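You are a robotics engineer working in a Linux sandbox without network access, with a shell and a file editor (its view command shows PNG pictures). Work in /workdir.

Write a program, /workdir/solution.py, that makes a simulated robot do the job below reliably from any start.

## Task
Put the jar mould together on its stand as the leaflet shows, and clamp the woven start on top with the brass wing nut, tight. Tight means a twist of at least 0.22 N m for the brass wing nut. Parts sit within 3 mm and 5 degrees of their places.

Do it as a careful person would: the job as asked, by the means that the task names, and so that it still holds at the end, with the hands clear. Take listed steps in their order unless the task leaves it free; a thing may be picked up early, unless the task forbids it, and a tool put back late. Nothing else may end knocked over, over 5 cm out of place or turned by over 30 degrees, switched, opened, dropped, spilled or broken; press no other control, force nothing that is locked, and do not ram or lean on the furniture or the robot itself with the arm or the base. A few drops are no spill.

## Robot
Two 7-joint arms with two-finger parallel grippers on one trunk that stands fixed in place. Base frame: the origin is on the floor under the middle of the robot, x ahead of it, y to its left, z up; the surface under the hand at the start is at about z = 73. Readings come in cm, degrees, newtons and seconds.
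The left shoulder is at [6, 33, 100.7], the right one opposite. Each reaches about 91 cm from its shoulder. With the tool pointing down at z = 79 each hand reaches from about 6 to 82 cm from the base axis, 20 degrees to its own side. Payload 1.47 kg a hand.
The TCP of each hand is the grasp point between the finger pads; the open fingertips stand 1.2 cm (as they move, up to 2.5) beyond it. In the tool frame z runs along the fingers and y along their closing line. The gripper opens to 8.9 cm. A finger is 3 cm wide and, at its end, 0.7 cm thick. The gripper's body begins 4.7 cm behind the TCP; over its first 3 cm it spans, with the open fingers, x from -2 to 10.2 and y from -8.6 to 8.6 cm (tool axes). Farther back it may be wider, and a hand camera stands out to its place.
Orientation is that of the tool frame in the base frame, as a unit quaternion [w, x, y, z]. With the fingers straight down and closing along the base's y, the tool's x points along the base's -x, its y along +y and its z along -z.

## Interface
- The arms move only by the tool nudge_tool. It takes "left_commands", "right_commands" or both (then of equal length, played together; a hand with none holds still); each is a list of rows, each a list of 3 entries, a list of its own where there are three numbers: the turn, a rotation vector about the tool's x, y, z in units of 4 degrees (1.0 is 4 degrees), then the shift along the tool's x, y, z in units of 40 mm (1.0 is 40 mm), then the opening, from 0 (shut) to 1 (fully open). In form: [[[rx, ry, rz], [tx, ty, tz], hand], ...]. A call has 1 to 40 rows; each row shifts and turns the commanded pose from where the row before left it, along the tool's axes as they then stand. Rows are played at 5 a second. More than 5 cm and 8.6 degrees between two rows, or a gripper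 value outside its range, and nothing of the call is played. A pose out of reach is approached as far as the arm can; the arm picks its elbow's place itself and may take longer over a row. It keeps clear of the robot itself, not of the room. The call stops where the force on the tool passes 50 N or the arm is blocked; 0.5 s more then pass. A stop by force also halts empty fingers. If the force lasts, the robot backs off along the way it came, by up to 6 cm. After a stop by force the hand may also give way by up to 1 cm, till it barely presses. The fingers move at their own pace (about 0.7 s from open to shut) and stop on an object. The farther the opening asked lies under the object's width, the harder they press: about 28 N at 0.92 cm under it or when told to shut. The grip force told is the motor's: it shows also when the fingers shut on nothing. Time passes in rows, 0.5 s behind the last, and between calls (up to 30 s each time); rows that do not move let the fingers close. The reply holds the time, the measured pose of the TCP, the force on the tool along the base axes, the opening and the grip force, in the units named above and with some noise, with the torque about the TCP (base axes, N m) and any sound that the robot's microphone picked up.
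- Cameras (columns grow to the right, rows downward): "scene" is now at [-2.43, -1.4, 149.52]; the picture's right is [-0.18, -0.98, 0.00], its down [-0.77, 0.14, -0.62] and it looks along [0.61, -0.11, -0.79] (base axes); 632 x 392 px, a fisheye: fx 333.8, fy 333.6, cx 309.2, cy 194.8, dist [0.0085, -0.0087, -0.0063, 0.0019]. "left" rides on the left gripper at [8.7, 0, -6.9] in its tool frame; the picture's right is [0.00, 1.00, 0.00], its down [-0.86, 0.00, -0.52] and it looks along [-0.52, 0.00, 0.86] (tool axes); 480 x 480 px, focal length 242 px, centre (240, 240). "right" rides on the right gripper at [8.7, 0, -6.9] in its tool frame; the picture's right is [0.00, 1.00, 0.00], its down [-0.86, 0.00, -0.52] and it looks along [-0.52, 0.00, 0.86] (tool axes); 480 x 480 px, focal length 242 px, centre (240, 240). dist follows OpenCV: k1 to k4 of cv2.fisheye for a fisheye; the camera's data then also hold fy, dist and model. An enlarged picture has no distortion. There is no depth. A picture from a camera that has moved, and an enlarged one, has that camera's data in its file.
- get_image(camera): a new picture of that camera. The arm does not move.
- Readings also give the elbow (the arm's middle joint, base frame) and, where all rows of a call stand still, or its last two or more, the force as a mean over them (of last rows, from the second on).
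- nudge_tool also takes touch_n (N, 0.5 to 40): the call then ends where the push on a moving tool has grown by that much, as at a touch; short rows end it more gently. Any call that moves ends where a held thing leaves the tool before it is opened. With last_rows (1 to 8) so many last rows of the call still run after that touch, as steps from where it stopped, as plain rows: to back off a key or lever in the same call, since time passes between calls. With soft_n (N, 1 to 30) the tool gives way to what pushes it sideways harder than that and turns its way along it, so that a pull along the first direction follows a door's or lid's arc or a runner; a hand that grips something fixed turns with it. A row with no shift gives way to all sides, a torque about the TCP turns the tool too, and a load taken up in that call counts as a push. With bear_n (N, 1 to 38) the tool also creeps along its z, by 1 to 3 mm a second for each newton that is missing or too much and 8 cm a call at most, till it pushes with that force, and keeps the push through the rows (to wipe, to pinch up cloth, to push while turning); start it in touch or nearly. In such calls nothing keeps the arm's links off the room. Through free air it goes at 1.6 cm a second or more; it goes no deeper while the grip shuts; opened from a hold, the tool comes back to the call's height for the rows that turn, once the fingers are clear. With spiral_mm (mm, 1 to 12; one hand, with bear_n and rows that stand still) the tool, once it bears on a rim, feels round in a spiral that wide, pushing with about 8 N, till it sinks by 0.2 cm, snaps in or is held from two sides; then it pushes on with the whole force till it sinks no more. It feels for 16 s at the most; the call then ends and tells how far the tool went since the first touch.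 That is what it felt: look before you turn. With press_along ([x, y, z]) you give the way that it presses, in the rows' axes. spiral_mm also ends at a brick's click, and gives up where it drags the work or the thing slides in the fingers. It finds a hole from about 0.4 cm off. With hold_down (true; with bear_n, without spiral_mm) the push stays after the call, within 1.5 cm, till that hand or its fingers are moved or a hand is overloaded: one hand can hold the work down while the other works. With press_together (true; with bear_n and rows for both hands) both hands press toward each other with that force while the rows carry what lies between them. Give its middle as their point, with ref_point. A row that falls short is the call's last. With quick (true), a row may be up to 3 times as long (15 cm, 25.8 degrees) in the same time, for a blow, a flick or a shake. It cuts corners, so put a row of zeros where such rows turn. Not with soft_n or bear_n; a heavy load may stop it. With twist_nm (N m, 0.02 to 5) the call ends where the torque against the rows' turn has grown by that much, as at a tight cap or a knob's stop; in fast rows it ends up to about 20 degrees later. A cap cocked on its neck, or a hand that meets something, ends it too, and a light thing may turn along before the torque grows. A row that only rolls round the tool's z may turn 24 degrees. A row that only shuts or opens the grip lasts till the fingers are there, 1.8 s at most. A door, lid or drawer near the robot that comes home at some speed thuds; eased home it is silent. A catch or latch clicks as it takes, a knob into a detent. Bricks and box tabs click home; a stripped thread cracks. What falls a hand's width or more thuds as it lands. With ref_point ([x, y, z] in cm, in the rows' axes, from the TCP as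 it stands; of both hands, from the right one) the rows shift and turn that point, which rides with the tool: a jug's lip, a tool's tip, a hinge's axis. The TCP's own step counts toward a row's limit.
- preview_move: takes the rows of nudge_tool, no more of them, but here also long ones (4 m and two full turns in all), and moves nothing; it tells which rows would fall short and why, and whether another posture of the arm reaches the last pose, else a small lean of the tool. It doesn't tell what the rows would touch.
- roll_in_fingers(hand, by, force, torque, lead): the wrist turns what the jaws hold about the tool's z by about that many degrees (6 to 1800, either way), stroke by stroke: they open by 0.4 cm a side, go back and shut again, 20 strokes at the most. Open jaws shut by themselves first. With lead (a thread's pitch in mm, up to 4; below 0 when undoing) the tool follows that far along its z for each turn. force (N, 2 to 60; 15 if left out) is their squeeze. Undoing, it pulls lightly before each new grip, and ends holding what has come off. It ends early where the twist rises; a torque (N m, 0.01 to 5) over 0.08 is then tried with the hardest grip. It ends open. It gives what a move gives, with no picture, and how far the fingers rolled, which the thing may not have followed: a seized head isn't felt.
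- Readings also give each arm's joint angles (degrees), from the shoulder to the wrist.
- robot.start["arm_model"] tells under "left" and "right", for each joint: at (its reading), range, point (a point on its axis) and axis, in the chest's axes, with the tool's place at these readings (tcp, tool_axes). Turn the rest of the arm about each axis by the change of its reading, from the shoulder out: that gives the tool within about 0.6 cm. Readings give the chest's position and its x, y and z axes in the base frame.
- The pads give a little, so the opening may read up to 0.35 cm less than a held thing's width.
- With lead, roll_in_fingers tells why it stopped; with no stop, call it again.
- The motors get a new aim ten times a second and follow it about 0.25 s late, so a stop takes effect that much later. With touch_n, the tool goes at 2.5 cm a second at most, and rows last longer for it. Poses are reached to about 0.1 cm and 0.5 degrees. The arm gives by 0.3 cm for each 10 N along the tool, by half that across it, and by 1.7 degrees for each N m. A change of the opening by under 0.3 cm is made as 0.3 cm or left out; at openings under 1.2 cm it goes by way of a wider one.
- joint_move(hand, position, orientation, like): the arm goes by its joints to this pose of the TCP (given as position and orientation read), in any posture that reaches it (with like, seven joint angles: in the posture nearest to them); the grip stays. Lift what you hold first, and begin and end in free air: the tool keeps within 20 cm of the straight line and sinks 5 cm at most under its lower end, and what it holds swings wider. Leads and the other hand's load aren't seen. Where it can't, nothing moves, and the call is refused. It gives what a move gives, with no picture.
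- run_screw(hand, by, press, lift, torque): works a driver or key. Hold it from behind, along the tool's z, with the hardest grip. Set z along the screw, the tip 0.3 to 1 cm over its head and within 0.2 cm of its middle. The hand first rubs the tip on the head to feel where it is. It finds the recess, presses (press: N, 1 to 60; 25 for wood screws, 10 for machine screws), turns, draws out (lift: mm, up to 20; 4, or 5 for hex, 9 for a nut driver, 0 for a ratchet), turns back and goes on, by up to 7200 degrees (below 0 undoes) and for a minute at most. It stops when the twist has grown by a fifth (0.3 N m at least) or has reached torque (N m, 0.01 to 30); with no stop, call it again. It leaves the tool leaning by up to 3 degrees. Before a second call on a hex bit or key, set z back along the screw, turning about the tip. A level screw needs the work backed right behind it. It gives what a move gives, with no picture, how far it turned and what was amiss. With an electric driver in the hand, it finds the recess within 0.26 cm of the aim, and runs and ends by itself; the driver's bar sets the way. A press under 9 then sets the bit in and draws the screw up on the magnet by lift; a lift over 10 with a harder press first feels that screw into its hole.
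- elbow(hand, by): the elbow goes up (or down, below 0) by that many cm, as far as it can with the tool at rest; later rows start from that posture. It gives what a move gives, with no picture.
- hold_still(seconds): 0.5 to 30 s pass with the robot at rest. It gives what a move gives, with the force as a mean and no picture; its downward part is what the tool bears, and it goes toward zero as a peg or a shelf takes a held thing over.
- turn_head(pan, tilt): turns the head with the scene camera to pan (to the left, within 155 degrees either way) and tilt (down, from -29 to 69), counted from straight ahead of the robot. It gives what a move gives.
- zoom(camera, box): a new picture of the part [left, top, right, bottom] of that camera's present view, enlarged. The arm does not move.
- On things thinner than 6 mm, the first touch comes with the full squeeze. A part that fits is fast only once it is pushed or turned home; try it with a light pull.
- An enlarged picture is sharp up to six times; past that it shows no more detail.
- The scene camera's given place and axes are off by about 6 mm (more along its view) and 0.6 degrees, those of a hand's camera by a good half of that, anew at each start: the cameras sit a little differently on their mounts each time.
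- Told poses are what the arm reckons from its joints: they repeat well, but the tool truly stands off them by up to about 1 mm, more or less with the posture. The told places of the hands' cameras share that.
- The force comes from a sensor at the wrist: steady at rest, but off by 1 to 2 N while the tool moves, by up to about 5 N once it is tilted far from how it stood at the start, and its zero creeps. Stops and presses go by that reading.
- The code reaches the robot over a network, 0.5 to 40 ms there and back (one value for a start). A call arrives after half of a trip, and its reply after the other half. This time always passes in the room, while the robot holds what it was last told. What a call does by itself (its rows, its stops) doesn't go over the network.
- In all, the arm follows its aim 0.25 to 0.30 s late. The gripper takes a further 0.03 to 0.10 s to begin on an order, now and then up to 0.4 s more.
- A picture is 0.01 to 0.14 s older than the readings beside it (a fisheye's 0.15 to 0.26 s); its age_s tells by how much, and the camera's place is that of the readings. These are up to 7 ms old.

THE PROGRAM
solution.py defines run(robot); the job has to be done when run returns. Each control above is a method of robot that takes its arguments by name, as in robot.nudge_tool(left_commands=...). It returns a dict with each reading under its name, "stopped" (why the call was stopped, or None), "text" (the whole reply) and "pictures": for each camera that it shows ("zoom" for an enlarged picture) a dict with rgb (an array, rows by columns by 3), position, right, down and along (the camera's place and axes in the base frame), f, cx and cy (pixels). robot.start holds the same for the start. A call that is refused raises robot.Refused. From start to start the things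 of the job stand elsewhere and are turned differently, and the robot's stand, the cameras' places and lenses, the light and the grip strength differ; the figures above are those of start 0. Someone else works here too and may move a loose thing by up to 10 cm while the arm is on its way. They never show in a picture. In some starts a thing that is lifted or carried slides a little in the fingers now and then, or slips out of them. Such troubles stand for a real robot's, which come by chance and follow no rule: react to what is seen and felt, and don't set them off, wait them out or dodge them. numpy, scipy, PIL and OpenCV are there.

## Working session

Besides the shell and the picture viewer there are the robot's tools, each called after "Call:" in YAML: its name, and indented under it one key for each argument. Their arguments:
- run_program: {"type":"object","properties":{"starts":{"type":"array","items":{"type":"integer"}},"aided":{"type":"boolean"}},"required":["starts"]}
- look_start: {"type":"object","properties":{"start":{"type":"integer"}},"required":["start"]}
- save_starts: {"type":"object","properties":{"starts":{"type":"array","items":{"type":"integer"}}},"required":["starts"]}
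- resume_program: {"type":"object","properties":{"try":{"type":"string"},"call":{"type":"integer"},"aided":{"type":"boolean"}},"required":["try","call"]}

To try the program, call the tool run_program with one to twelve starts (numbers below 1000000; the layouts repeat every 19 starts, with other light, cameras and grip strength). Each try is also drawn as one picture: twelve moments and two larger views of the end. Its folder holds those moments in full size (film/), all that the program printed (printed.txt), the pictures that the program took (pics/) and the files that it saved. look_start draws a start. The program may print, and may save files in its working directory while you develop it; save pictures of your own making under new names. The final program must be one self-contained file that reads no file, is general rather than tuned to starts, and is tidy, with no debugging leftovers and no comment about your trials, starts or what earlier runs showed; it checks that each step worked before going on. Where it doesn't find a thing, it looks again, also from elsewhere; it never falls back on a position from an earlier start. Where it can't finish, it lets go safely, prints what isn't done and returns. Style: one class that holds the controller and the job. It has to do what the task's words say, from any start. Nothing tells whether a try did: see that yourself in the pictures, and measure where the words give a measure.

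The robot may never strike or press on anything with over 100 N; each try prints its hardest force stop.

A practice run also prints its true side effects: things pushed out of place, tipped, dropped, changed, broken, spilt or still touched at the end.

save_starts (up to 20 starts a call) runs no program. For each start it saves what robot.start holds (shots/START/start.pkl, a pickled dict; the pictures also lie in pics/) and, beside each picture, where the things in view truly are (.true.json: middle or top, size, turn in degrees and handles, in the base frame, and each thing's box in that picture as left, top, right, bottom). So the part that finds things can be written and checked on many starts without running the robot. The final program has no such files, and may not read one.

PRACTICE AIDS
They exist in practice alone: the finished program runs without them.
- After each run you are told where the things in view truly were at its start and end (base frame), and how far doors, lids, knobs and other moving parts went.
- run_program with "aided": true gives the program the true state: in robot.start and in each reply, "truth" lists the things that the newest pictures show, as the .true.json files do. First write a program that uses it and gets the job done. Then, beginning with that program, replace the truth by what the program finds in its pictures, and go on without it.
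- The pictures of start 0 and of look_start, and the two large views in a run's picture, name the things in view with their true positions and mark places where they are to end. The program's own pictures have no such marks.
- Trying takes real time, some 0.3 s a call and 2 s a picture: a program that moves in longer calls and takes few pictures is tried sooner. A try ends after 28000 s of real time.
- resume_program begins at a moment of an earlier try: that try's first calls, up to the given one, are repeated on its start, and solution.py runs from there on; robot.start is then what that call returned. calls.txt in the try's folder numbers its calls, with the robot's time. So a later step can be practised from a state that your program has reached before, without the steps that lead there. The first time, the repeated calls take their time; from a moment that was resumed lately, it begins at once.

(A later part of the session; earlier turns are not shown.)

```bash
cd /workdir && sed -n 1,500p src/d_job.py
```

```text
# ---------------------------------------------------------------- the job

PARTS = (WIDE, NARROW, CORE, HOOP, DISC, NUT)
PLAIN = Record(way=[(0, 2.9)], slack=0.0, caught=0.9, spiral=np.inf)    # to the table or a rack
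DOWN = pose(turn=180 * Y)
PARK = {hand: pose((24, 50 * side, 112), 90 * side * Z) @ DOWN for hand, side in SIDE.items()}
PARK_JOINTS = [18, -57, -30, 125.5, -25.5, 106, -96]
EXTRA_MOVE = 2.2          # what it costs to set a part down on the way and take it anew
KIT_RADIUS = 58           # how far from the stand the kit is laid out
FAIR_FIT, GOOD_FIT, SURE_FIT = 0.45, 0.6, 0.8
# Offsets to try for a part that sticks: along the camera's view, where it is least sure, and across.
FEELING_ROUND = ((0, 0), (.2, 0), (-.2, 0), (0, .18), (0, -.18), (.4, 0), (-.4, 0), (.2, .2), (-.2, -.2))
MOST_TROUBLES, SAME_TROUBLES = 30, 8      # when to give up: after so many in all, or alike in a row
MISHAPS = RuntimeError, ValueError, IndexError    # a failed step, or sums that find no answer
TIGHT = 0.34              # N m, with a margin over what is asked


class MouldBuilder:
    """The controller and the job. A step that goes wrong raises RuntimeError."""

    def __init__(self, robot):
        self.robot, self.state = robot, robot.start
        self.errors = {camera: np.zeros(6) for camera in ('scene', *HANDS)}
        self.gaps = {hand: robot.start[hand + '_finger_gap'] for hand in HANDS}
        self.grips = {kind.name: list_grips(kind) for kind in PARTS}
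        self.troubles, self.failures, self.misses, self.pushed_at = [], [], [], []
        self.table = 73.0
        self.things, self.tiles, self.holes, self.seats = [], [], [], []
        self.stand = self.area = self.held = self.lens = None
        self.tight = False

    # ------------------------------------------------------------ moving

    def call(self, control, **arguments):
        try:
            self.state = {**self.state, **getattr(self.robot, control)(**arguments)}
        except self.robot.Refused as refusal:
            raise RuntimeError(f'{control} was refused: {refusal}') from refusal
        if self.held:
            self.held.part.pose = self.tool(self.held.hand) @ self.held.at
        return self.state

    def tool(self, hand):
        w, x, y, z = self.state[hand + '_orientation']
        return frame(*Rotation.from_quat([x, y, z, w]).as_matrix().T, self.state[hand + '_position'])

    def gap(self, hand):
        return self.state[hand + '_finger_gap']

    def play(self, hand, rows, **options):
        """Plays rows and tells whether something stopped them."""
        for first in range(0, len(rows), 40):
            self.call('nudge_tool', **{hand + '_commands': rows[first:first + 40]}, **options)
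            stopped = self.state['stopped'] or ''
            if self.held and ('left the tool' in stopped or self.gap(hand) < self.held.gap - 0.2):
                self.lose_hold()
            if stopped:
                return True
        return False

    def lose_hold(self):
        part, self.held = self.held.part, None
        self.forget(part)
        raise RuntimeError(f'the {part.kind.name} slipped out of the fingers')

    def follow(self, hand, poses, step, turn, **options):
        rows = rows_through(self.tool(hand), poses, self.gaps[hand] / FULL_GAP, step, turn)
        return self.play(hand, rows, **options)

    def feel(self, hand, shift, touch, step=0.5):
        """Shifts the tool slowly and tells whether it touched something."""
        return self.follow(hand, [moved(self.tool(hand), shift)], step, 4, touch_n=touch)

    def rest(self, hand, **options):
        self.play(hand, [[[0, 0, 0], [0, 0, 0], self.gaps[hand] / FULL_GAP]] * 3, **options)

    def bearing_down(self, hand, force):
        return {'bear_n': force, 'press_along': (-self.tool(hand)[2, :3]).tolist()}

    def set_gap(self, hand, gap):
        gap = float(np.clip(gap, 0, FULL_GAP))
        if gap != self.gaps[hand]:
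            self.gaps[hand] = gap
            self.rest(hand)

    def settle(self, hand, goal):
        """A short move that brings the tool, or the origin of what it holds, exactly to its place."""
        point = self.held.at[:3, 3] if self.held else np.zeros(3)
        touched = self.follow(hand, [goal], 0.5, 2, touch_n=6)
        for _ in range(2):
            miss = (apply(goal, point) - apply(self.tool(hand), point)).round(1)
            if miss.any() and not touched:
                touched = self.feel(hand, miss, 6)
        if touched or norm(apply(goal, point) - apply(self.tool(hand), point)) > 0.3:
            raise RuntimeError(f'the {hand} hand is kept from its place')

    def others(self, *excepted):
        return [thing for thing in self.things if all(thing is not one for one in excepted)]

    def maps(self, *excepted):
        return height_maps(self.others(*excepted), self.table)

    def in_reach(self, hand, goals):
        """Whether the arm can go through these tool poses, one after the other."""
        marks = coordinates(hand, np.array([self.tool(hand), *goals]))
        poses = tool_at(hand, np.vstack([between(a, b, 14) for a, b in zip(marks, marks[1:])]))
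        rows = rows_through(self.tool(hand), poses, self.gaps[hand] / FULL_GAP, 40, 120)
        try:
            return 'every row is in reach' in self.robot.preview_move(
                **{hand + '_commands': rows[:40]})['text']
        except self.robot.Refused:
            return False

    def travel(self, hand, goal):
        """Takes the hand and its load to a tool pose, round what is in the way; slowly where it is tight."""
        load = apply(self.held.at, self.held.part.kind.cloud) if self.held else np.zeros((0, 3))
        maps, gap = self.maps(self.held and self.held.part), self.gap(hand)
        route = find_route(maps, hand, self.tool(hand), goal, gap, load)
        if route is None:
            raise RuntimeError(f'there is no free way for the {hand} hand')
        tight = ~is_free(maps, 2, hand, route, np.vstack([finger_points(gap, gap), load]))
        tight = np.convolve(tight, (1, 1))[:-1] > 0
        for stretch in np.split(np.arange(len(route)), np.flatnonzero(np.diff(tight)) + 1):
            if self.follow(hand, route[stretch], 3, 8, **({'touch_n': 15} if tight[stretch[0]] else {})):
                raise RuntimeError(f'the {hand} hand met something on its way')
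        if norm((self.tool(hand) - goal)[:3, 3]) > 1.5:
            raise RuntimeError(f'the {hand} hand did not get through')

    def is_parked(self, hand):
        return np.allclose(self.state[hand + '_joint angles'], PARK_JOINTS, atol=12)

    def park(self, hand):
        """Takes an arm out of the way and out of the head's view, and unwinds its joints."""
        if self.stand and not self.is_parked(hand):
            with suppress(RuntimeError):
                self.travel(hand, PARK[hand])
        if self.is_parked(hand):
            return
        rise = 106 - self.tool(hand)[2, 3]
        if rise > 0:
            self.feel(hand, rise * Z, 10)
        x, y, z, w = Rotation.from_matrix(PARK[hand][:3, :3]).as_quat().tolist()
        with suppress(RuntimeError):
            self.call('joint_move', hand=hand, position=PARK[hand][:3, 3].tolist(),
                      orientation=[w, x, y, z], like=PARK_JOINTS)
        if norm((self.tool(hand) - PARK[hand])[:3, 3]) > 10:
            raise RuntimeError(f'the {hand} arm does not get out of the way')

    def make_room_for(self, hand):
        """Parks the other arm, and this one as well if its shoulder has wound up towards its end."""
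        self.park(OTHER[hand])
        first, _, third = self.state[hand + '_joint angles'][:3]
        if abs(first) > 115 or abs(third) > 85:
            self.park(hand)

    # ------------------------------------------------------------ looking

    def zoom(self, camera, pixel, half, size):
        left, top = np.clip(pixel - half, 0, np.subtract(size, 2 * half)).astype(int).tolist()
        box = [left, top, left + 2 * half, top + 2 * half]
        return self.call('zoom', camera=camera, box=box)['pictures']['zoom']

    def scene_view(self, point, half=95):
        """An enlarged picture from the head's camera, so many of its pixels round a point."""
        lens, mount = self.lens, camera_pose(self.lens)
        matrix = np.array([[lens['f'], 0, lens['cx']], [0, lens['fy'], lens['cy']], [0, 0, 1]])
        pixel = cv2.fisheye.projectPoints(apply(inv(mount), point).reshape(1, 1, 3), np.zeros(3),
                                          np.zeros(3), matrix, np.array(lens['dist']))[0].ravel()
        picture = self.zoom('scene', pixel, half, lens['rgb'].shape[1::-1])
        return make_view(picture, 'scene', mount, self.errors['scene'], [])

    def hand_view(self, hand, points, margin=1.0):
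        """An enlarged picture from a hand's camera that takes in these points."""
        local = apply(inv(self.tool(hand) @ HAND_CAMERA), points)
        depth = local[:, 2:].clip(2)
        pixels, spare = 240 + 242 * local[:, :2] / depth, 242 * margin / depth
        low, high = (pixels - spare).min(0).clip(0, 480), (pixels + spare).max(0).clip(0, 480)
        picture = self.zoom(hand, (low + high) / 2, int(max(40, *(high - low) / 2)), (480, 480))
        return make_view(picture, hand, camera_pose(picture), self.errors[hand],
                         finger_things(self.tool(hand), self.gap(hand)))

    def look_at(self, hand, thing, margin=1.0):
        return self.hand_view(hand, apply(thing.pose, thing.kind.cloud), margin)

    def refit(self, thing, views, shift, turn, axes=np.eye(4)):
        """Corrects a thing's pose by about so much and tells how well the views bear it out."""
        prior, results = belief(thing, shift, turn, axes), []
        slid = match(thing.kind, [thing.pose], views[0], self.others(thing), 2 * np.max(shift))
        shares = 0.1, 0.05, 0.025, 0.012, 0.012
        for thing.pose, first in [(prior.pose, 0), (prior.pose, 2)] + [(T, 1) for _, T in slid]:
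            fit([prior], views, self.things, shares[first:])
            results.append((np.mean([quality(thing, view, self.things, 0.7) for view in views]), thing.pose))
        goodness, thing.pose = max(results, key=lambda result: result[0])
        return goodness

    def survey(self):
        """Parks the arms and pictures the table with the head's camera."""
        for hand in HANDS:
            self.park(hand)
        self.call('turn_head', pan=0, tilt=52)
        self.lens = self.call('get_image', camera='scene')['pictures']['scene']
        self.tiles = [self.scene_view((55, y, self.table + 3)) for y in (-48, -12, 24)]

    def overviews(self):
        """Pictures the table from high above it with the hands' cameras."""
        views = []
        for hand, side in SIDE.items():
            self.set_gap(hand, FULL_GAP)
            for x, y, turn in ((46, 22, 60), (40, 5, 30)):
                self.travel(hand, pose((x, side * y, 112), side * turn * Z) @ DOWN)
                views.append(self.hand_view(hand, apply(self.tool(hand) @ HAND_CAMERA, [54 * Z]), 32))
            self.park(hand)
        return views

    def viewpoints(self, hand, thing, away):
        """The tool poses from which a hand's camera sees a thing from so far, with their costs."""
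        turns = np.array([pose(turn=azimuth * Z) @ pose(turn=(180 - tilt) * Y)
                          for azimuth in range(0, 360, 15) for tilt in (-30, -15, 0, 15, 30)])
        tools = moved(turns, centre_of(thing) - apply(turns, apply(HAND_CAMERA, away * Z)))
        costs = strain(hand, tools, 2.0)
        costs[~is_free(self.maps(), 3, hand, tools, finger_points(FULL_GAP, 0))] = np.inf
        tools, costs = tools[np.isfinite(costs)], costs[np.isfinite(costs)]
        points = apply(thing.pose, thing.kind.skin[::8])
        seen = [in_sight(thing, points, eye, self.things).mean()
                for eye in apply(tools, HAND_CAMERA[:3, 3])]
        return tools, costs + 8 * (1 - np.array(seen))

    def go_round(self, hand, thing, away, count):
        """Takes a hand's camera to up to so many unlike viewpoints on a thing, pausing at each."""
        self.make_room_for(hand)
        tools, costs = self.viewpoints(hand, thing, away)
        sights, unlike = tools[:, :3] @ HAND_CAMERA[:, 2], np.full(len(tools), 48.0)
        for _ in range(3 * count):
            if not count or not np.isfinite(costs).any():
                return
            way = distance(coordinates(hand, tools), coordinates(hand, self.tool(hand)))
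            best = np.argmin(0.5 * costs + way / 40 - unlike / 12)
            costs[best] = np.inf
            if self.in_reach(hand, [tools[best]]):
                self.travel(hand, tools[best])
                unlike = np.minimum(unlike, angle_between(sights, sights[best]))
                count -= 1
                yield

    # ------------------------------------------------------------ finding things

    def search(self, kind, views, poses, others, floor=None, places=None, within=None):
        """Likely poses of a kind, on a floor or on whatever is there, by quality; the best first."""
        height = np.mean([apply(T, kind.centre)[2] for T in poses])
        maps, found = height_maps(others, self.table), []
        for view in views:
            points = places or [
                ray_point(view, spot, floor + height) if floor else landing(view, spot, maps, height)
                for spot in coloured_spots(kind, view, others, self.area, 7)]
            here = [np.append(point[:2], floor or max(point[2] - height, self.table))
                    for point in points if most_central(views, point) is view]
            found += sightings(kind, view, others, here, poses, within or 0.5 * kind.radius + 2.5)
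        return sorted(found, key=lambda f: -f[0])

    def add(self, kind, T):
        self.things.append(Record(kind=kind, pose=T))
        return self.things[-1]

    def forget(self, thing):
        self.things = self.others(thing)

    def all_of(self, *kinds):
        return [thing for thing in self.things if any(thing.kind is kind for kind in kinds)]

    def find_laid_out(self, kind, views, places=None, within=None):
        """Finds a thing that stands as the kit is laid out; None if there is none."""
        found = self.search(kind, views, resting_poses(kind, [Z], 15), self.things,
                            self.table + kind.foot, places, within)
        return self.add(kind, found[0][1]) if found and found[0][0] > FAIR_FIT else None

    def find_kit(self, views):
        """Finds the stand, the racks with their staves and what else is in plain view."""
        places, bare = bare_table(views, self.table)
        if bare.sum() < 500:
            raise RuntimeError('the table is not in view')
        self.area = whole_table = solid(np.vstack([places[bare] - Z, places[bare] + Z]))
        stand = self.find_laid_out(STAND, views)
        if not stand:
            raise RuntimeError('the stand is not in view')
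        near = places[bare & (norm(places - centre_of(stand), axis=-1) < KIT_RADIUS)]
        self.area = solid(np.vstack([near - Z, near + Z]))
        racks = []
        for kind in (NARROW, WIDE):
            staves = [centre_of(stave) for _ in range(3) if (stave := self.find_laid_out(kind, views))]
            racks.append(staves and self.find_laid_out(RACK, views, [np.mean(staves, 0)],
                                                       17 - 5 * len(staves)))
        if not all(racks):
            raise RuntimeError('the racks are not in view')
        leftward = centre_of(racks[1]) - centre_of(racks[0])
        stand.pose = max(twins(STAND, stand.pose), key=lambda T: T[:3, 1] @ leftward)
        behind = apply(stand.pose, (25, 0, 10))
        self.find_laid_out(LEAFLET, [self.scene_view(behind, 190)], [behind], 20)
        self.find_laid_out(CORE, views)
        self.find_laid_out(HOOP, views)
        if disc := self.find_laid_out(DISC, views):
            self.find_laid_out(BOARD, views, [centre_of(disc)], 6)
        self.stand, self.area = stand, whole_table

    def feel_table(self, hand):
        """Measures the table's height with the shut fingertips."""
        maps = self.maps()
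        tools = np.array([pose(spot + (tip_reach(0) + 1.5) * Z, roll * Z) @ DOWN
                          for spot in self.free_spots(4, maps) for roll in range(0, 360, 30)])
        costs = strain(hand, tools, 2.0) + distance(coordinates(hand, tools),
                                                    coordinates(hand, self.tool(hand))) / 40
        costs += 9 * ~is_free(maps, 1, hand, tools, finger_points(0, 0))
        self.set_gap(hand, 0)
        self.travel(hand, tools[costs.argmin()])
        if not self.feel(hand, -3 * Z, 2.5, 0.2):
            raise RuntimeError('the table is not felt where it is seen')
        self.table = self.tool(hand)[2, 3] - tip_reach(0)
        self.feel(hand, 1.5 * Z, 10)

    def calibrate(self):
        """Corrects all cameras and all poses together, from several looks at the same things."""
        views, leaflets = list(self.tiles), self.all_of(LEAFLET)
        known = self.others(*leaflets)
        for hand in HANDS:
            self.set_gap(hand, FULL_GAP)
            for _ in self.go_round(hand, self.stand, 33, 4):
                wide, close = (self.look_at(hand, self.stand, margin) for margin in (99, 1))
                line_up(wide, known)
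                fixed = [belief(thing, 0.001, 0.001) for thing in known]
                fit(fixed, [wide], self.things, (0.2, 0.1, 0.05), wobble=2)
                close.nudge += wide.nudge
                views += [wide, close]
        cameras = {view.camera for view in views}
        self.level(known)
        fit([belief(thing, (3, 3, 0.3), (0.2, 0.2, 5)) for thing in known], views, self.things,
            (0.1, 0.07, 0.05, 0.025), 0.06, cameras)
        if min(quality(self.stand, view, self.things) for view in views[-1:len(self.tiles):-2]) < 0.4:
            raise RuntimeError('the looks at the stand do not agree')
        self.table = self.stand.pose[2, 3] - STAND.foot
        self.feel_table(hand)
        self.level(known)
        fit([belief(thing, (1, 1, 0.005), (0.1, 0.1, 5)) for thing in known], views, self.things,
            (0.05, 0.025, 0.012, 0.012), 0.06, cameras)
        self.level(leaflets)
        fit([belief(leaflet, (3, 3, 0.01), (0.01, 0.01, 10)) for leaflet in leaflets], views, self.things,
            (0.2, 0.2, 0.1, 0.05, 0.025))
        self.holes = [stave.pose[:3, 3] for stave in self.all_of(WIDE, NARROW)]
        for disc in self.all_of(DISC):
            self.add(PEG, pose(disc.pose[:3, 3]))

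    def level(self, things):
        """Sets things upright at the heights at which the kit is laid out."""
        for thing in things:
            T = turned(thing.pose, turn_between(np.eye(4), with_up(thing.pose[:3, 2])), centre_of(thing))
            thing.pose = moved(T, (self.table + thing.kind.foot - T[2, 3]) * Z)

    def rate(self, part, views, maps):
        """Fits a part's pose to the views; 0 if it cannot lie so, else how well the best two agree.

        In its seat the core is allowed to be mostly hidden and in shade.
        """
        fit([belief(part, 1, 10)], views, self.things, (0.15, 0.1, 0.05, 0.025, 0.012))
        cloud = apply(part.pose, part.kind.cloud)
        if (cloud[:, 2].min() < self.table - 1 or clashes(part, self.others(part))
                or room(maps, 0, cloud).min() > 2):
            return 0.0
        allowance = {'trust': 1, 'share': 0.1} if part.kind is CORE and self.is_seated(part) else {}
        return np.mean(sorted(quality(part, view, self.things, **allowance) for view in views)[-2:])

    def explain(self, part, views):
        """Tries ever more unusual poses until one suits the views; tells how well the best does."""
        kind, others, maps, centre = part.kind, self.others(part), self.maps(part), centre_of(part)
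        pairs = [(views[-1], views[-2]), (views[-2], views[-1])]
        ranking = [(self.rate(part, views, maps), part.pose)]
        for stage in range(4):
            for view, other_view in pairs if ranking[0][0] < 0.92 else ():
                if stage:
                    guesses = [guess for _, T in ranking[:4 - stage]
                               for guess in match(kind, tipped(kind, T), view, others, 1.5)[:2]]
                else:
                    poses = resting_poses(kind, kind.rests, 15)
                    guesses = self.search(kind, [view], poses, others, places=[centre])[:4]
                    guesses += [guess for guess in self.search(kind, [view], poses, others)
                                if norm(apply(guess[1], kind.centre) - centre) < 2 * kind.radius + 4][:2]
                for _, T in guesses:
                    for part.pose in (T, in_depth(kind, T, view, other_view, others)):
                        ranking.append((self.rate(part, views, maps), part.pose))
                ranking.sort(key=lambda entry: -entry[0])
            if not 0.3 < ranking[0][0] < SURE_FIT:
                break
        goodness, part.pose = ranking[0]
        return goodness

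    def inspect(self, part, least=GOOD_FIT):
        """Looks at a part from several sides and works out how it lies; forgets it if it is not there."""
        hand = min(HANDS, key=lambda hand: norm(SHOULDER[hand] - centre_of(part)))
        self.set_gap(hand, FULL_GAP)
        views, goodness = [], 0
        for _ in self.go_round(hand, part, 2 * part.kind.radius + 18, 4):
            views.append(self.hand_view(hand, centre_of(part)[None], part.kind.radius + 4))
            if len(views) > 1:
                goodness = self.explain(part, views)
                if not 0.3 < goodness < SURE_FIT:
                    break
        if goodness < max(least, GOOD_FIT + 0.07 * self.doubts(part.kind, centre_of(part))):
            self.forget(part)
            return False
        if self.ground(part):
            self.refit(part, views, (0.3, 0.3, 0.01), (0.2, 0.2, 3))
        return True

    def doubts(self, kind, centre):
        """From 0 to 3: more where such a part was reached for in vain, and most outside the kit."""
        if norm(centre - centre_of(self.stand)) > KIT_RADIUS:
            return 3
        return min(3, sum(missed is kind and norm(centre - place) < 5 for missed, place in self.misses))

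    def ground(self, part):
        """Sets a part's pose down on what it stands on, and level if it nearly is; tells if it could."""
        T, axis = part.pose, part.pose[:3, 2] * np.sign(part.pose[2, 2])
        if angle_between(axis, Z) < 7:
            T = turned(T, turn_between(np.eye(4), with_up(axis)), centre_of(part))
        height = room(self.maps(part), 0, apply(T, part.kind.corners)).min() + LEEWAYS[0][1]
        if abs(height) < 0.45:
            part.pose = moved(T, -height * Z)
        return abs(height) < 0.45

    def outlooks(self):
        """Sets of views that between them cover the table: the head's first, then the hands'."""
        yield self.tiles
        yield [self.scene_view((x, y, self.table)) for x, y in (
            (30, -40), (30, 10), (55, 60), (55, -80))]
        for x, y in ((0, 0), (15, 22), (15, -22), (-14, 22), (-14, -22), (5, 45), (5, -45)):
            spot = Record(kind=DISC, pose=moved(self.stand.pose, (x, y, -2)))
            hand = min(HANDS, key=lambda hand: norm(SHOULDER[hand] - centre_of(spot)))
            self.set_gap(hand, FULL_GAP)
            for _ in self.go_round(hand, spot, 32, 2):
                yield [self.look_at(hand, spot, 99)]

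    def locate(self, kind):
        """Finds a part that may lie anywhere and any way up, or may have fallen into its seat."""
        poses = resting_poses(kind, kind.rests, 15)
        seats = [seat for seat in self.open_seats()[:1] if seat.kind is kind]
        for views in self.outlooks():
            tried = []
            for goodness, T in self.search(kind, views, poses, self.things):
                centre = apply(T, kind.centre)
                if (goodness > 0.3 + 0.1 * self.doubts(kind, centre) and len(tried) < 2
                        and all(norm(centre - other) > 4 for other in tried)):
                    tried.append(centre)
                    if self.inspect(part := self.add(kind, T)):
                        return part
            if seats and self.inspect(part := self.add(kind, seats.pop().pose), SURE_FIT):
                return part
        raise RuntimeError(f'the {kind.name} is nowhere to be seen')

    def find_missing(self):
        """Looks for the parts whose places are not known, so that no route runs into them."""
        for kind in PARTS:
            with suppress(RuntimeError):
                for _ in range(sum(seat.kind is kind for seat in self.seats) - len(self.all_of(kind))):
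                    self.locate(kind)

    def check_parts(self, parts, views):
        """Inspects those of the parts that should be in plain view and are not seen where they were."""
        for part in parts:
            others, qualities = self.others(part), []
            for view in views:
                if outline(part, view, others, 100).share > 0.4:
                    trial = Record(kind=part.kind, pose=part.pose)
                    fit([belief(trial, 0.1, 1)], [view], others, (0.025, 0.012))
                    qualities.append(quality(trial, view, others, 0.3))
            if max(qualities, default=1) < 0.5:
                self.inspect(part)

    def check_mould(self):
        """Looks from two sides whether the seated parts are still in their places."""
        seated = [part for part in self.all_of(*PARTS) if self.is_seated(part)]
        hand = min(HANDS, key=lambda hand: norm(self.tool(hand)[:3, 3] - centre_of(self.stand)))
        if seated:
            self.set_gap(hand, FULL_GAP)
            self.check_parts(seated, [self.look_at(hand, self.stand)
                                      for _ in self.go_round(hand, self.stand, 30, 2)])

    def take_stock(self):
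        self.survey()
        self.check_parts(self.all_of(*PARTS), self.tiles)

    # ------------------------------------------------------------ planning

    def lay_out_seats(self):
        """The parts' places on the stand, in the leaflet's order."""
        places = [(kind, pose(SOCKET_RADIUS * heading(angle), angle * Z))
                  for kind, angles in ((WIDE, (270, 30, 150)), (NARROW, (90, 330, 210)))
                  for angle in angles]
        places += [(kind, pose(z * Z)) for kind, z in (
            (CORE, 0), (HOOP, 10), (DISC, 11.75), (NUT, 12.95))]
        self.seats = [Record(kind=kind, pose=self.stand.pose @ T) for kind, T in places]

    def sits(self, part, seat):
```

```bash
cd /workdir && sed -n 501,990p src/d_job.py
```

```text
        off = (part.pose - seat.pose)[:3, 3]
        if part.kind is NUT:
            return norm(off[:2]) < 0.5 and -1.5 < off[2] < 0.4 and part.pose[2, 2] > 0.99
        axes = (2, 0) if part.kind.symmetry == 1 else (2,)
        return (norm(off) < 0.45
                and all(angle_between(part.pose[:3, i], seat.pose[:3, i]) < 4.5 for i in axes))

    def is_seated(self, part):
        return any(self.sits(part, seat) for seat in self.seats if seat.kind is part.kind)

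    def open_seats(self):
        return [seat for seat in self.seats
                if not any(self.sits(part, seat) for part in self.all_of(seat.kind))]

    def free_spots(self, radius, maps):
        """A few bare places on the table, in front of the stand if it may be."""
        places, bare = bare_table(self.tiles, self.table)
        near = norm(places - centre_of(self.stand), axis=-1) < KIT_RADIUS - 8
        empty = (bare & near & (room(maps, 1, places) > -1)).astype(np.uint8)
        room_around = cv2.distanceTransform(empty, cv2.DIST_L2, 5)
        spots = places[room_around >= min(radius + 3, room_around.max())]
        wishes = apply(self.stand.pose, [(-14, -15, 0), (-14, 0, 0), (-14, 15, 0)])
        return spots[np.unique(norm(spots - wishes[:, None], axis=2).argmin(1))]

    def nut_rests(self):
        """Upright on the mould or on a rack; on its side, with the lower wing over a rack's edge."""
        edges = [pose((3.2 * x, 4.7 * y, 0), (90 - 90 * x) * Z) for x in (-1, 1) for y in (-1, 1)]
        edges += [pose(13.5 * y * Y, 90 * y * Z) for y in (-1, 1)]
        on_rack = [edge @ pose((-1.7, 0, 0.94), 21 * Y) @ pose(turn=a * X) @ pose(-Z)
                   for edge in edges for a in (-90, 90)]
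        on_rack += [pose(y * Y, a * Z) for y in (-4.7, 4.7) for a in range(0, 180, 30)]
        return ([rack.pose @ T for rack in self.all_of(RACK) for T in on_rack]
                + [self.stand.pose @ pose(2.15 * heading(a) + 12.05 * Z, (a + 90) * Z)
                   for a in range(0, 360, 30)])

    def rests(self, part, maps):
        """Poses in which a part can be set down on the way, by place and twin."""
        kind, spots = part.kind, self.free_spots(part.kind.radius, maps)
        places = spots if kind.symmetry > 1 else [
            hole for hole in self.holes if (room(maps, 0, hole + ring(4.5, 0.5)) > 0).all()]
        poses = [pose(place, a * Z) for place in places for a in range(0, 360 // kind.symmetry, 30)]
        if kind is NUT:
            poses += self.nut_rests()
        else:
            up = part.pose[2, :3]
            ups = [*kind.lying] + [up] * all(angle_between(up, other) > 15 for other in (Z, *kind.lying))
            poses += [moved(T, spot - apply(T, kind.centre) * (1, 1, 0))
                      for spot in spots for T in resting_poses(kind, ups, 30)]
        return np.array([twins(kind, T)[::1 + kind.symmetry // 12] for T in poses])

    def moves(self, part, seat):
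        """The moves that take a part to its seat or to a rest on the way there, the best first."""
        kind, grips, maps = part.kind, self.grips[part.kind.name], self.maps(part)
        starts, goals = twins(kind, part.pose), twins(kind, seat.pose)
        if kind is NUT:
            goals = twins(DISC, seat.pose)
        own, picks, puts, found = {}, {}, {}, []

        def offer(hand, ends, poses, manner):
            costs = own[hand] + picks[hand].min(1) + ends.min(1)
            found.extend((costs[i], hand, i, poses[ends[i].argmin()], manner)
                         for i in best_of_groups(grips, costs))

        for hand in HANDS:
            own[hand] = grips.cost + sum(
                (grips.group == group) + 1.0 * (abs(grips.group - group) < 200)
                for failed, by, group in self.failures if failed is kind and by == hand)
            picks[hand] = grip_costs(maps, hand, grips, starts, PLAIN)
            puts[hand] = grip_costs(maps, hand, grips, goals, kind)
            if kind is NUT:
                roll = coordinates(hand, goals @ grips.tool[:, None])[..., 5]
                puts[hand][~grips.plain[:, None] | (roll > -100)] = np.inf
            offer(hand, puts[hand], goals, kind)
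        rests = self.rests(part, maps)
        if min((f[0] for f in found), default=np.inf) > EXTRA_MOVE + 2:
            stays = {hand: grip_costs(maps, hand, grips, rests.reshape(-1, 4, 4), PLAIN)
                     .reshape(-1, *rests.shape[:2]) for hand in HANDS}
            places = apply(rests[:, 0], kind.centre)
            extra = EXTRA_MOVE + sum(norm(places - centre_of(end), axis=1) for end in (part, seat)) / 40
            onward = np.full(len(rests), np.inf)
            for hand in HANDS * 2:
                stay = stays[hand].min(2)
                ends = own[hand] + np.minimum(puts[hand].min(1), (stay + onward).min(1))
                onward = np.minimum(onward, extra + (ends[:, None] + stay).min(0))
            for hand in HANDS:
                offer(hand, (stays[hand] + onward[:, None]).reshape(len(grips.cost), -1),
                      rests.reshape(-1, 4, 4), PLAIN)
        return [Record(cost=cost, hand=hand, start=starts[picks[hand][i].argmin()], goal=goal,
                       manner=manner, grip=Record(**{key: row[i] for key, row in vars(grips).items()}))
                for cost, hand, i, goal, manner in sorted(found, key=lambda f: f[0])]

    def slides(self, part, maps):
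        """Pushes that a part is free to follow, each with a point on its line and the pose it leads to.

        A long part may also be pushed near one end, which turns it.
        """
        centre, cloud = centre_of(part), apply(part.pose, part.kind.cloud)
        least = min(room(maps, 0, cloud).min(), 0) - 0.3
        for way in ring(1, 0, range(0, 360, 20)):
            across = np.cross(Z, way)
            for lever in (0, -1, 1) if np.ptp(cloud @ across) > 9 else (0,):
                for length in range(1, 13):
                    shift = length * way * (1 - 0.45 * abs(lever))
                    end = moved(turned(part.pose, -7 * lever * length * Z, centre), shift)
                    if (room(maps, 0, apply(end, part.kind.cloud)).min() < least
                            or not self.on_table(centre + shift + 8 * way)):
                        break
                    if length % 3 == 0:
                        yield Record(through=centre + 3.5 * lever * across, shift=length * way, end=end)

    def on_table(self, point):
        return inside(self.area, np.append(point[:2], self.table))

    def fingertip_places(self, part, slide, maps):
        """Where the fingertips can start a push, on the part or behind it, and their idle way."""
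        way, cloud = unit(slide.shift), apply(part.pose, part.kind.cloud) - slide.through
        cloud = cloud[abs(cloud @ np.cross(Z, way)) < 1.5]
        top = slide.through + cloud[abs(cloud @ way) < 1.5, 2].max(initial=0) * Z
        yield top, 0 * way
        for idle in (1, 3):
            behind = slide.through + way * ((cloud @ way).min() - idle - 0.6)
            behind[2] -= room(maps, 0, behind)
            if behind[2] < top[2] - 0.3 and self.on_table(behind - 2 * way):
                yield behind, idle * way

    def drags(self, part):
        """Ways to slide a part with the shut fingertips to where it can be gripped; the best first."""
        maps, everything, grips = self.maps(part), self.maps(), self.grips[part.kind.name]
        slides, fingers, found = list(self.slides(part, maps)), finger_points(0, 0), []
        ends = np.reshape([slide.end for slide in slides], (-1, 4, 4))
        gains = np.min([(grip_costs(maps, hand, grips, ends, PLAIN) + grips.cost[:, None]).min(0)
                        for hand in HANDS], axis=0).clip(0, 12)
        spots = self.free_spots(part.kind.radius, maps)
        gains += 0.3 * norm(apply(ends, part.kind.centre)[:, None] - spots, axis=2).min(1)
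        leans = [0 * Z, *(lean for tilt in (20, 40) for lean in ring(tilt, 0, range(0, 360, 45)))]
        turns = np.array([pose(turn=lean) @ pose(turn=roll * Z) @ DOWN
                          for lean in leans for roll in range(0, 360, 45)])
        for i in gains.argsort()[:30]:
            for tip, idle in self.fingertip_places(part, slides[i], maps):
                tools = moved(turns, tip + 0.6 * Z - apply(turns, tip_reach(0) * Z))
                cost = gains[i] + 5 * (not idle.any()) + 3 * sum(norm(tip - t) < 2 for t in self.pushed_at)
                for hand in HANDS:
                    costs = np.where(is_free(everything, 0, hand, tools, fingers), cost, np.inf)
                    for share in np.linspace(0, 1, 4):
                        T = moved(tools, share * (slides[i].shift + idle))
                        costs += np.where(is_free(maps, 0, hand, T, fingers), strain(hand, T) / 4, np.inf)
                    if np.isfinite(costs).any():
                        found.append(Record(cost=costs.min(), hand=hand, shift=slides[i].shift + idle,
                                            tip=tip, end=ends[i], tool=moved(tools[costs.argmin()], 1.5 * Z)))
        return sorted(found, key=lambda drag: drag.cost)

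    # ------------------------------------------------------------ handling

    def grasp(self, hand, part, grip, width, aim):
        self.set_gap(hand, aim)
        if self.state[hand + '_grip_force'] < 10:
            self.set_gap(hand, aim - 0.35)
        if not -0.25 < self.gap(hand) - width < 0.3 or self.state[hand + '_grip_force'] < 8:
            raise RuntimeError(f'the fingers did not get the {part.kind.name}')
        self.held = Record(hand=hand, part=part, grip=grip, gap=self.gap(hand), origin=part.pose,
                           at=inv(self.tool(hand)) @ part.pose)

    def confirm(self, hand, part, least):
        """Corrects a part's pose by a close look; forgets the part if it is not there."""
        if self.refit(part, [self.look_at(hand, part)], (0.5, 0.5, 0.03), (0.5, 0.5, 4)) < least:
            self.forget(part)
            self.misses.append((part.kind, centre_of(part)))
            raise RuntimeError(f'the {part.kind.name} is not where it was')

    def pick(self, hand, part, grip):
        """Takes a part and lifts it clear."""
        back = pose(-(grip.depth + STAND_OFF) * Z)
        self.set_gap(hand, grip.gap)
        self.travel(hand, part.pose @ grip.tool @ back)
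        self.confirm(hand, part, GOOD_FIT)
        grasp = part.pose @ grip.tool
        self.settle(hand, grasp @ back)
        if self.feel(hand, (grasp - self.tool(hand))[:3, 3], 4):
            if norm((grasp - self.tool(hand))[:3, 3]) > 0.4:
                raise RuntimeError(f'the fingers met something on their way to the {part.kind.name}')
            self.feel(hand, 0.2 * Z, 10)
        self.confirm(hand, part, FAIR_FIT)
        self.grasp(hand, part, grip, grip.width, grip.width - grip.squeeze)
        self.held.at[1, 3] = inv(grip.tool)[1, 3]
        if self.feel(hand, lift_from(self.maps(part), part) * Z, 12):
            raise RuntimeError(f'the {part.kind.name} does not come free')
        self.check_hold()

    def check_hold(self):
        """Looks how the part sits in the fingers now: it may have slid, or swung between the pads."""
        hand, part, before = self.held.hand, self.held.part, self.held.part.pose
        tool = self.tool(hand)
        best = self.refit(part, [self.look_at(hand, part)], (0.4, 0.03, 0.4), (1, 5, 1), tool), part.pose
        if best[0] < SURE_FIT:
            view, pads = self.look_at(hand, part, 0.6 * part.kind.radius), apply(tool, 1.2 * Z)
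            guesses = [(moved(before, -drop * Z), 0.05 + drop / 15) for drop in (0, 0.6, 1.2)]
            if best[0] < GOOD_FIT:
                swung = [turned(before, angle * tool[:3, 1], pads) for angle in range(-84, 85, 6)]
                guesses += [(T, 0.2) for _, T in match(part.kind, swung, view, self.others(part), 0.7)[:3]]
            for part.pose, doubt in guesses:
                goodness = self.refit(part, [view], (0.4, 0.1, 0.4), (3, 5, 3), tool) - doubt
                best = max(best, (goodness, part.pose), key=lambda entry: entry[0])
        goodness, part.pose = best
        self.held.at = inv(tool) @ part.pose
        if goodness < FAIR_FIT:
            raise RuntimeError(f'the {part.kind.name} is not as it was in the fingers')

    def seeming_offset(self, hand, point):
        """How far off a point on the stand looks from where the hand is, by the stand and the mould."""
        view = self.hand_view(hand, point + np.vstack([ring(3.5, 0), 1.5 * Z]), 0.5)
        told = eye_of(view)
        seated = [part for part in self.all_of(WIDE, NARROW, CORE, HOOP) if self.is_seated(part)]
        beliefs = [belief(part, (0.1, 0.1, 0.03), 0.5) for part in seated]
        fit([belief(self.stand, 0.001, 0.001), *beliefs], [view], self.things,
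            (0.025, 0.012, 0.006, 0.006), wobble=0.1)
        for prior in beliefs:
            prior.thing.pose = prior.pose
        return apply(told @ inv(eye_of(view)), point) - point

    def put(self, goal, manner):
        """Carries the part to a pose and lowers it by touch, feeling round if it stops too high."""
        hand, part, held = self.held.hand, self.held.part, self.held
        stations = [moved(goal, offset_from(goal, offset)) for offset in manner.way]
        self.travel(hand, stations[0] @ inv(held.at))
        self.check_hold()
        if manner is not PLAIN:
            landmark = goal[:3, 3] + (13 * Z if manner is CORE else 0)
            offset = self.seeming_offset(hand, landmark)
            goal, *stations = (moved(T, offset) for T in (goal, *stations))
        for station in stations[:-1]:
            self.settle(hand, station @ inv(held.at))
        maps = self.maps(part)
        sideways = unit(np.cross(Z, centre_of(part) - (self.tool(hand) @ HAND_CAMERA)[:3, 3]))
        for ahead, aside in FEELING_ROUND:
            shift = ahead * np.cross(sideways, Z) + aside * sideways
            self.settle(hand, moved(stations[-1], shift) @ inv(held.at))
            heights = np.arange(0, manner.slack + 0.05, 0.1)
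            tools = np.array([moved(goal, z * Z) @ inv(held.at) for z in heights])
            blocked = ~is_free(maps, 0, hand, tools, finger_points(held.grip.gap, held.grip.width))
            lowest = max(heights[blocked & (heights > 0.15)], default=-0.4)
            self.feel(hand, (goal[2, 3] + lowest - part.pose[2, 3]) * Z, 3.5, 0.3)
            if manner.spiral < (part.pose - goal)[2, 3] < manner.caught + 0.8:
                self.rest(hand, spiral_mm=5, **self.bearing_down(hand, 4))
            if (part.pose - goal)[2, 3] < manner.caught or 'it sank' in (self.state['stopped'] or ''):
                return
            self.feel(hand, (stations[-1] - part.pose)[2, 3] * Z, 12)
            self.check_hold()
        raise RuntimeError(f'the {part.kind.name} does not go into its place')

    def release(self):
        """Opens the fingers and draws them back."""
        held, self.held = self.held, None
        self.set_gap(held.hand, held.grip.gap)
        self.feel(held.hand, -(held.grip.depth + STAND_OFF) * self.tool(held.hand)[:3, 2], 8)

    def drag(self, part):
        """Draws a part that no grip can reach towards the open table."""
        for drag in self.drags(part)[:10]:
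            hand = drag.hand
            self.make_room_for(hand)
            if self.in_reach(hand, [drag.tool, moved(drag.tool, drag.shift - 2 * Z)]):
                break
        else:
            raise RuntimeError(f'no hand can get at the {part.kind.name}')
        self.pushed_at.append(drag.tip)
        self.set_gap(hand, 0)
        self.travel(hand, drag.tool)
        if not self.feel(hand, -3.2 * Z, 2.5, 0.3):
            raise RuntimeError(f'the fingertips touch nothing at the {part.kind.name}')
        self.follow(hand, [moved(self.tool(hand), drag.shift)], 0.6, 4, touch_n=15,
                    **self.bearing_down(hand, 3))
        self.feel(hand, 6 * Z, 10)
        part.pose = drag.end
        self.inspect(part)

    def set_aside(self):
        """Puts what is held back where it came from or, failing that, down on the open table."""
        hand, part = self.held.hand, self.held.part
        self.feel(hand, lift_from(self.maps(part), part) * Z, 12)
        try:
            self.put(self.held.origin, PLAIN)
        except RuntimeError:
            if not self.held:
                return
            self.put_anywhere()
        self.release()
        self.inspect(part)

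    def put_anywhere(self):
        """Lowers what is held until it touches, over a bare place if the hand can get to one."""
        hand, part, maps = self.held.hand, self.held.part, self.maps(self.held.part)
        spots = self.free_spots(part.kind.radius, maps) + (part.kind.radius + 2) * Z
        tools = np.array([moved(turned(self.tool(hand), angle * Z, centre_of(part)), spot - centre_of(part))
                          for spot in spots for angle in range(0, 360, 30)])
        costs = strain(hand, tools) + distance(coordinates(hand, tools),
                                               coordinates(hand, self.tool(hand))) / 20
        costs[~is_free(maps, 1, hand, tools, finger_points(FULL_GAP, 0))] = np.inf
        for tool in tools[costs.argsort()[:5]]:
            try:
                self.travel(hand, tool)
                break
            except RuntimeError:
                if not self.held:
                    raise
        self.feel(hand, (self.table - self.tool(hand)[2, 3]) * Z, 3)

    def can_make(self, move, part):
        """Whether there is a way for a move, and the arm can follow it."""
        maps, grip = self.maps(part), move.grip
        gate = moved(move.goal, offset_from(move.goal, move.manner.way[0]))
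        lifted = moved(move.start, lift_from(maps, part) * Z)
        route = find_route(maps, move.hand, lifted @ grip.tool, gate @ grip.tool, grip.width,
                           apply(inv(grip.tool), part.kind.cloud))
        if route is None:
            return False
        self.make_room_for(move.hand)
        return self.in_reach(move.hand, [move.start @ grip.tool, *route[::4], move.goal @ grip.tool])

    def bring(self, part, seat):
        """Takes a part to its seat, or one move nearer to it."""
        move = next((move for move in self.moves(part, seat)[:25] if self.can_make(move, part)), None)
        if not move:
            return self.drag(part)
        self.failures.append((part.kind, move.hand, move.grip.group))
        part.pose = move.start
        self.pick(move.hand, part, move.grip)
        self.put(move.goal, move.manner)
        if move.manner is NUT:
            self.turn_nut(move.hand, ref_point=self.held.at[:3, 3].tolist())
        self.release()
        if move.manner is not NUT:
            part.pose = move.goal
        spread = (0.3, 2) if move.manner is PLAIN else ((0.1, 0.1, 0.3), 0.7)
        goodness = self.refit(part, [self.look_at(move.hand, part)], *spread)
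        if goodness >= (SURE_FIT if move.manner is PLAIN else GOOD_FIT):
            self.failures.pop()
        elif not self.inspect(part):
            raise RuntimeError(f'the {part.kind.name} is not where it was put')
        if self.sits(part, seat) and move.manner is not NUT:
            part.pose = move.goal

    # ------------------------------------------------------------ the wing nut

    def roll(self, hand, angle, step, **options):
        """Rolls the tool about its own axis; a positive angle tightens a nut."""
        count = int(np.ceil(abs(angle) / step))
        row = [[0, 0, angle / count / 4], [0, 0, 0], self.gaps[hand] / FULL_GAP]
        return self.play(hand, [row] * count, **options)

    def turn_nut(self, hand, **options):
        """Turns the held nut as far as the wrist can, under a light push; tells whether it bound."""
        angle = 120 - coordinates(hand, self.tool(hand))[5]
        return self.roll(hand, angle, 10, bear_n=3, twist_nm=0.1, **options)

    def twist(self, hand):
        self.rest(hand)
        return self.state[hand + '_wrist_torque'][2]

    def pull_tight(self, hand, zero):
        """Turns the nut on by small steps while it resists; tells whether it has come tight."""
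        for step in range(18):
            self.roll(hand, 2, 1)
            twist = self.twist(hand) - zero
            if twist > TIGHT:
                return True
            if twist < 0.015 * (step - 4):
                break
        return False

    def wing_grasp(self, hand, nut, centre):
        """The upright tool pose on the nut's wings from which the wrist can make half a turn."""
        along = unit(nut.pose[:3, 0] * (1, 1, 0))
        at = np.append(centre[:2], nut.pose[2, 3] + 1.35 + tip_reach(0.4))
        tools = np.array([frame(x, np.cross(-Z, x), -Z, at) for x in (along, -along)])
        return tools[abs(coordinates(hand, tools)[:, 5] + 60).argmin()]

    def tighten(self):
        """Runs the nut down in half turns and tightens it by the wrist's torque reading."""
        nut, = self.all_of(NUT)
        centre = self.stand.pose[:3, 3]
        hand = min(HANDS, key=lambda hand: strain(hand, self.wing_grasp(hand, nut, centre))
                   + 0.01 * norm(self.tool(hand)[:3, 3] - centre))
        self.make_room_for(hand)
        self.set_gap(hand, 5.9)
        self.travel(hand, moved(self.wing_grasp(hand, nut, centre), 2.5 * Z))
        if self.refit(nut, [self.look_at(hand, nut)], 0.2, (0.3, 0.3, 15)) < FAIR_FIT:
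            self.forget(nut)
            raise RuntimeError('the wing nut is not on the rod')
        centre, top = nut.pose[:3, 3], nut.pose[2, 3]
        grip = Record(gap=2.5, depth=1.0)
        for stroke in range(24):
            self.settle(hand, self.wing_grasp(hand, nut, centre))
            zero = self.twist(hand)
            self.grasp(hand, nut, grip, 0.4, 0)
            if self.turn_nut(hand):
                self.tight = self.pull_tight(hand, zero)
            if self.tight:
                self.release()
                self.refit(nut, [self.look_at(hand, nut)], 0.3, (0.3, 0.3, 5))
                return
            if stroke > 5 and top - nut.pose[2, 3] < 0.03 * stroke:
                self.release()
                raise RuntimeError('the wing nut does not take the thread')
            self.held = None
            self.set_gap(hand, 5.9)
            self.roll(hand, -180, 20)
        raise RuntimeError('the wing nut does not come tight')

    # ------------------------------------------------------------ the whole

    def assemble(self):
        """Seats the parts in the leaflet's order; of like parts, one that has fallen goes first."""
        for _ in range(30):
            seats = self.open_seats()
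            if not seats:
                return
            seat = seats[0]
            loose = [part for part in self.all_of(seat.kind) if not self.is_seated(part)]
            self.bring(min(loose or [self.locate(seat.kind)],
                           key=lambda part: norm(centre_of(part) - centre_of(seat))
                           + 50 * (part.pose[2, 2] > 0.9)), seat)
            if seat.kind is HOOP:
                self.check_mould()
        raise RuntimeError('the parts do not stay in their places')

    def back_off(self):
        """Sets down what is held and raises the hands."""
        if self.held:
            with suppress(RuntimeError):
                self.set_aside()
        for hand in HANDS:
            tool = self.tool(hand)
            if tool[2, 3] < self.table + 22:
                self.set_gap(hand, max(self.gaps[hand], self.gap(hand) + 1))
                self.feel(hand, -3 * tool[:3, 2], 8)
                self.feel(hand, (self.table + 22 - self.tool(hand)[2, 3]) * Z, 8)

    def get_bearings(self):
        """Finds the kit and calibrates on it. The head's camera and the hands' take turns to look."""
        self.survey()
        self.things, self.stand = [], None
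        for error in self.errors.values():
            error[:] = 0
        self.find_kit(self.overviews() if len(self.troubles) % 2 else self.tiles)
        self.calibrate()
        self.lay_out_seats()

    def attempt(self):
        """Looks how things stand and does what is left of the job."""
        if self.seats:
            self.take_stock()
        else:
            self.get_bearings()
        if not self.tight:
            self.check_mould()
            self.find_missing()
            self.assemble()
            self.tighten()
            self.take_stock()

    def is_hopeless(self):
        last = self.troubles[-SAME_TROUBLES:]
        return len(self.troubles) >= MOST_TROUBLES or (len(last) == SAME_TROUBLES and len(set(last)) == 1)

    def report(self):
        left = [f'{seat.kind.name} not seen in its place' for seat in self.open_seats()]
        if not self.seats:
            left.append('nothing put together')
        if not self.tight:
            left.append('wing nut not tight')
        print(f'Not done: {", ".join(left)}.' if left else 'The mould is together and the wing nut is tight.')

    def do_job(self):
        while not self.is_hopeless():
            try:
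                self.attempt()
                break
            except MISHAPS as trouble:
                self.troubles.append(str(trouble))
                print(f'Trouble: {trouble}.')
                with suppress(*MISHAPS):
                    self.back_off()
        for hand in HANDS:
            with suppress(*MISHAPS):
                self.park(hand)
        self.report()


def run(robot):
    MouldBuilder(robot).do_job()
```

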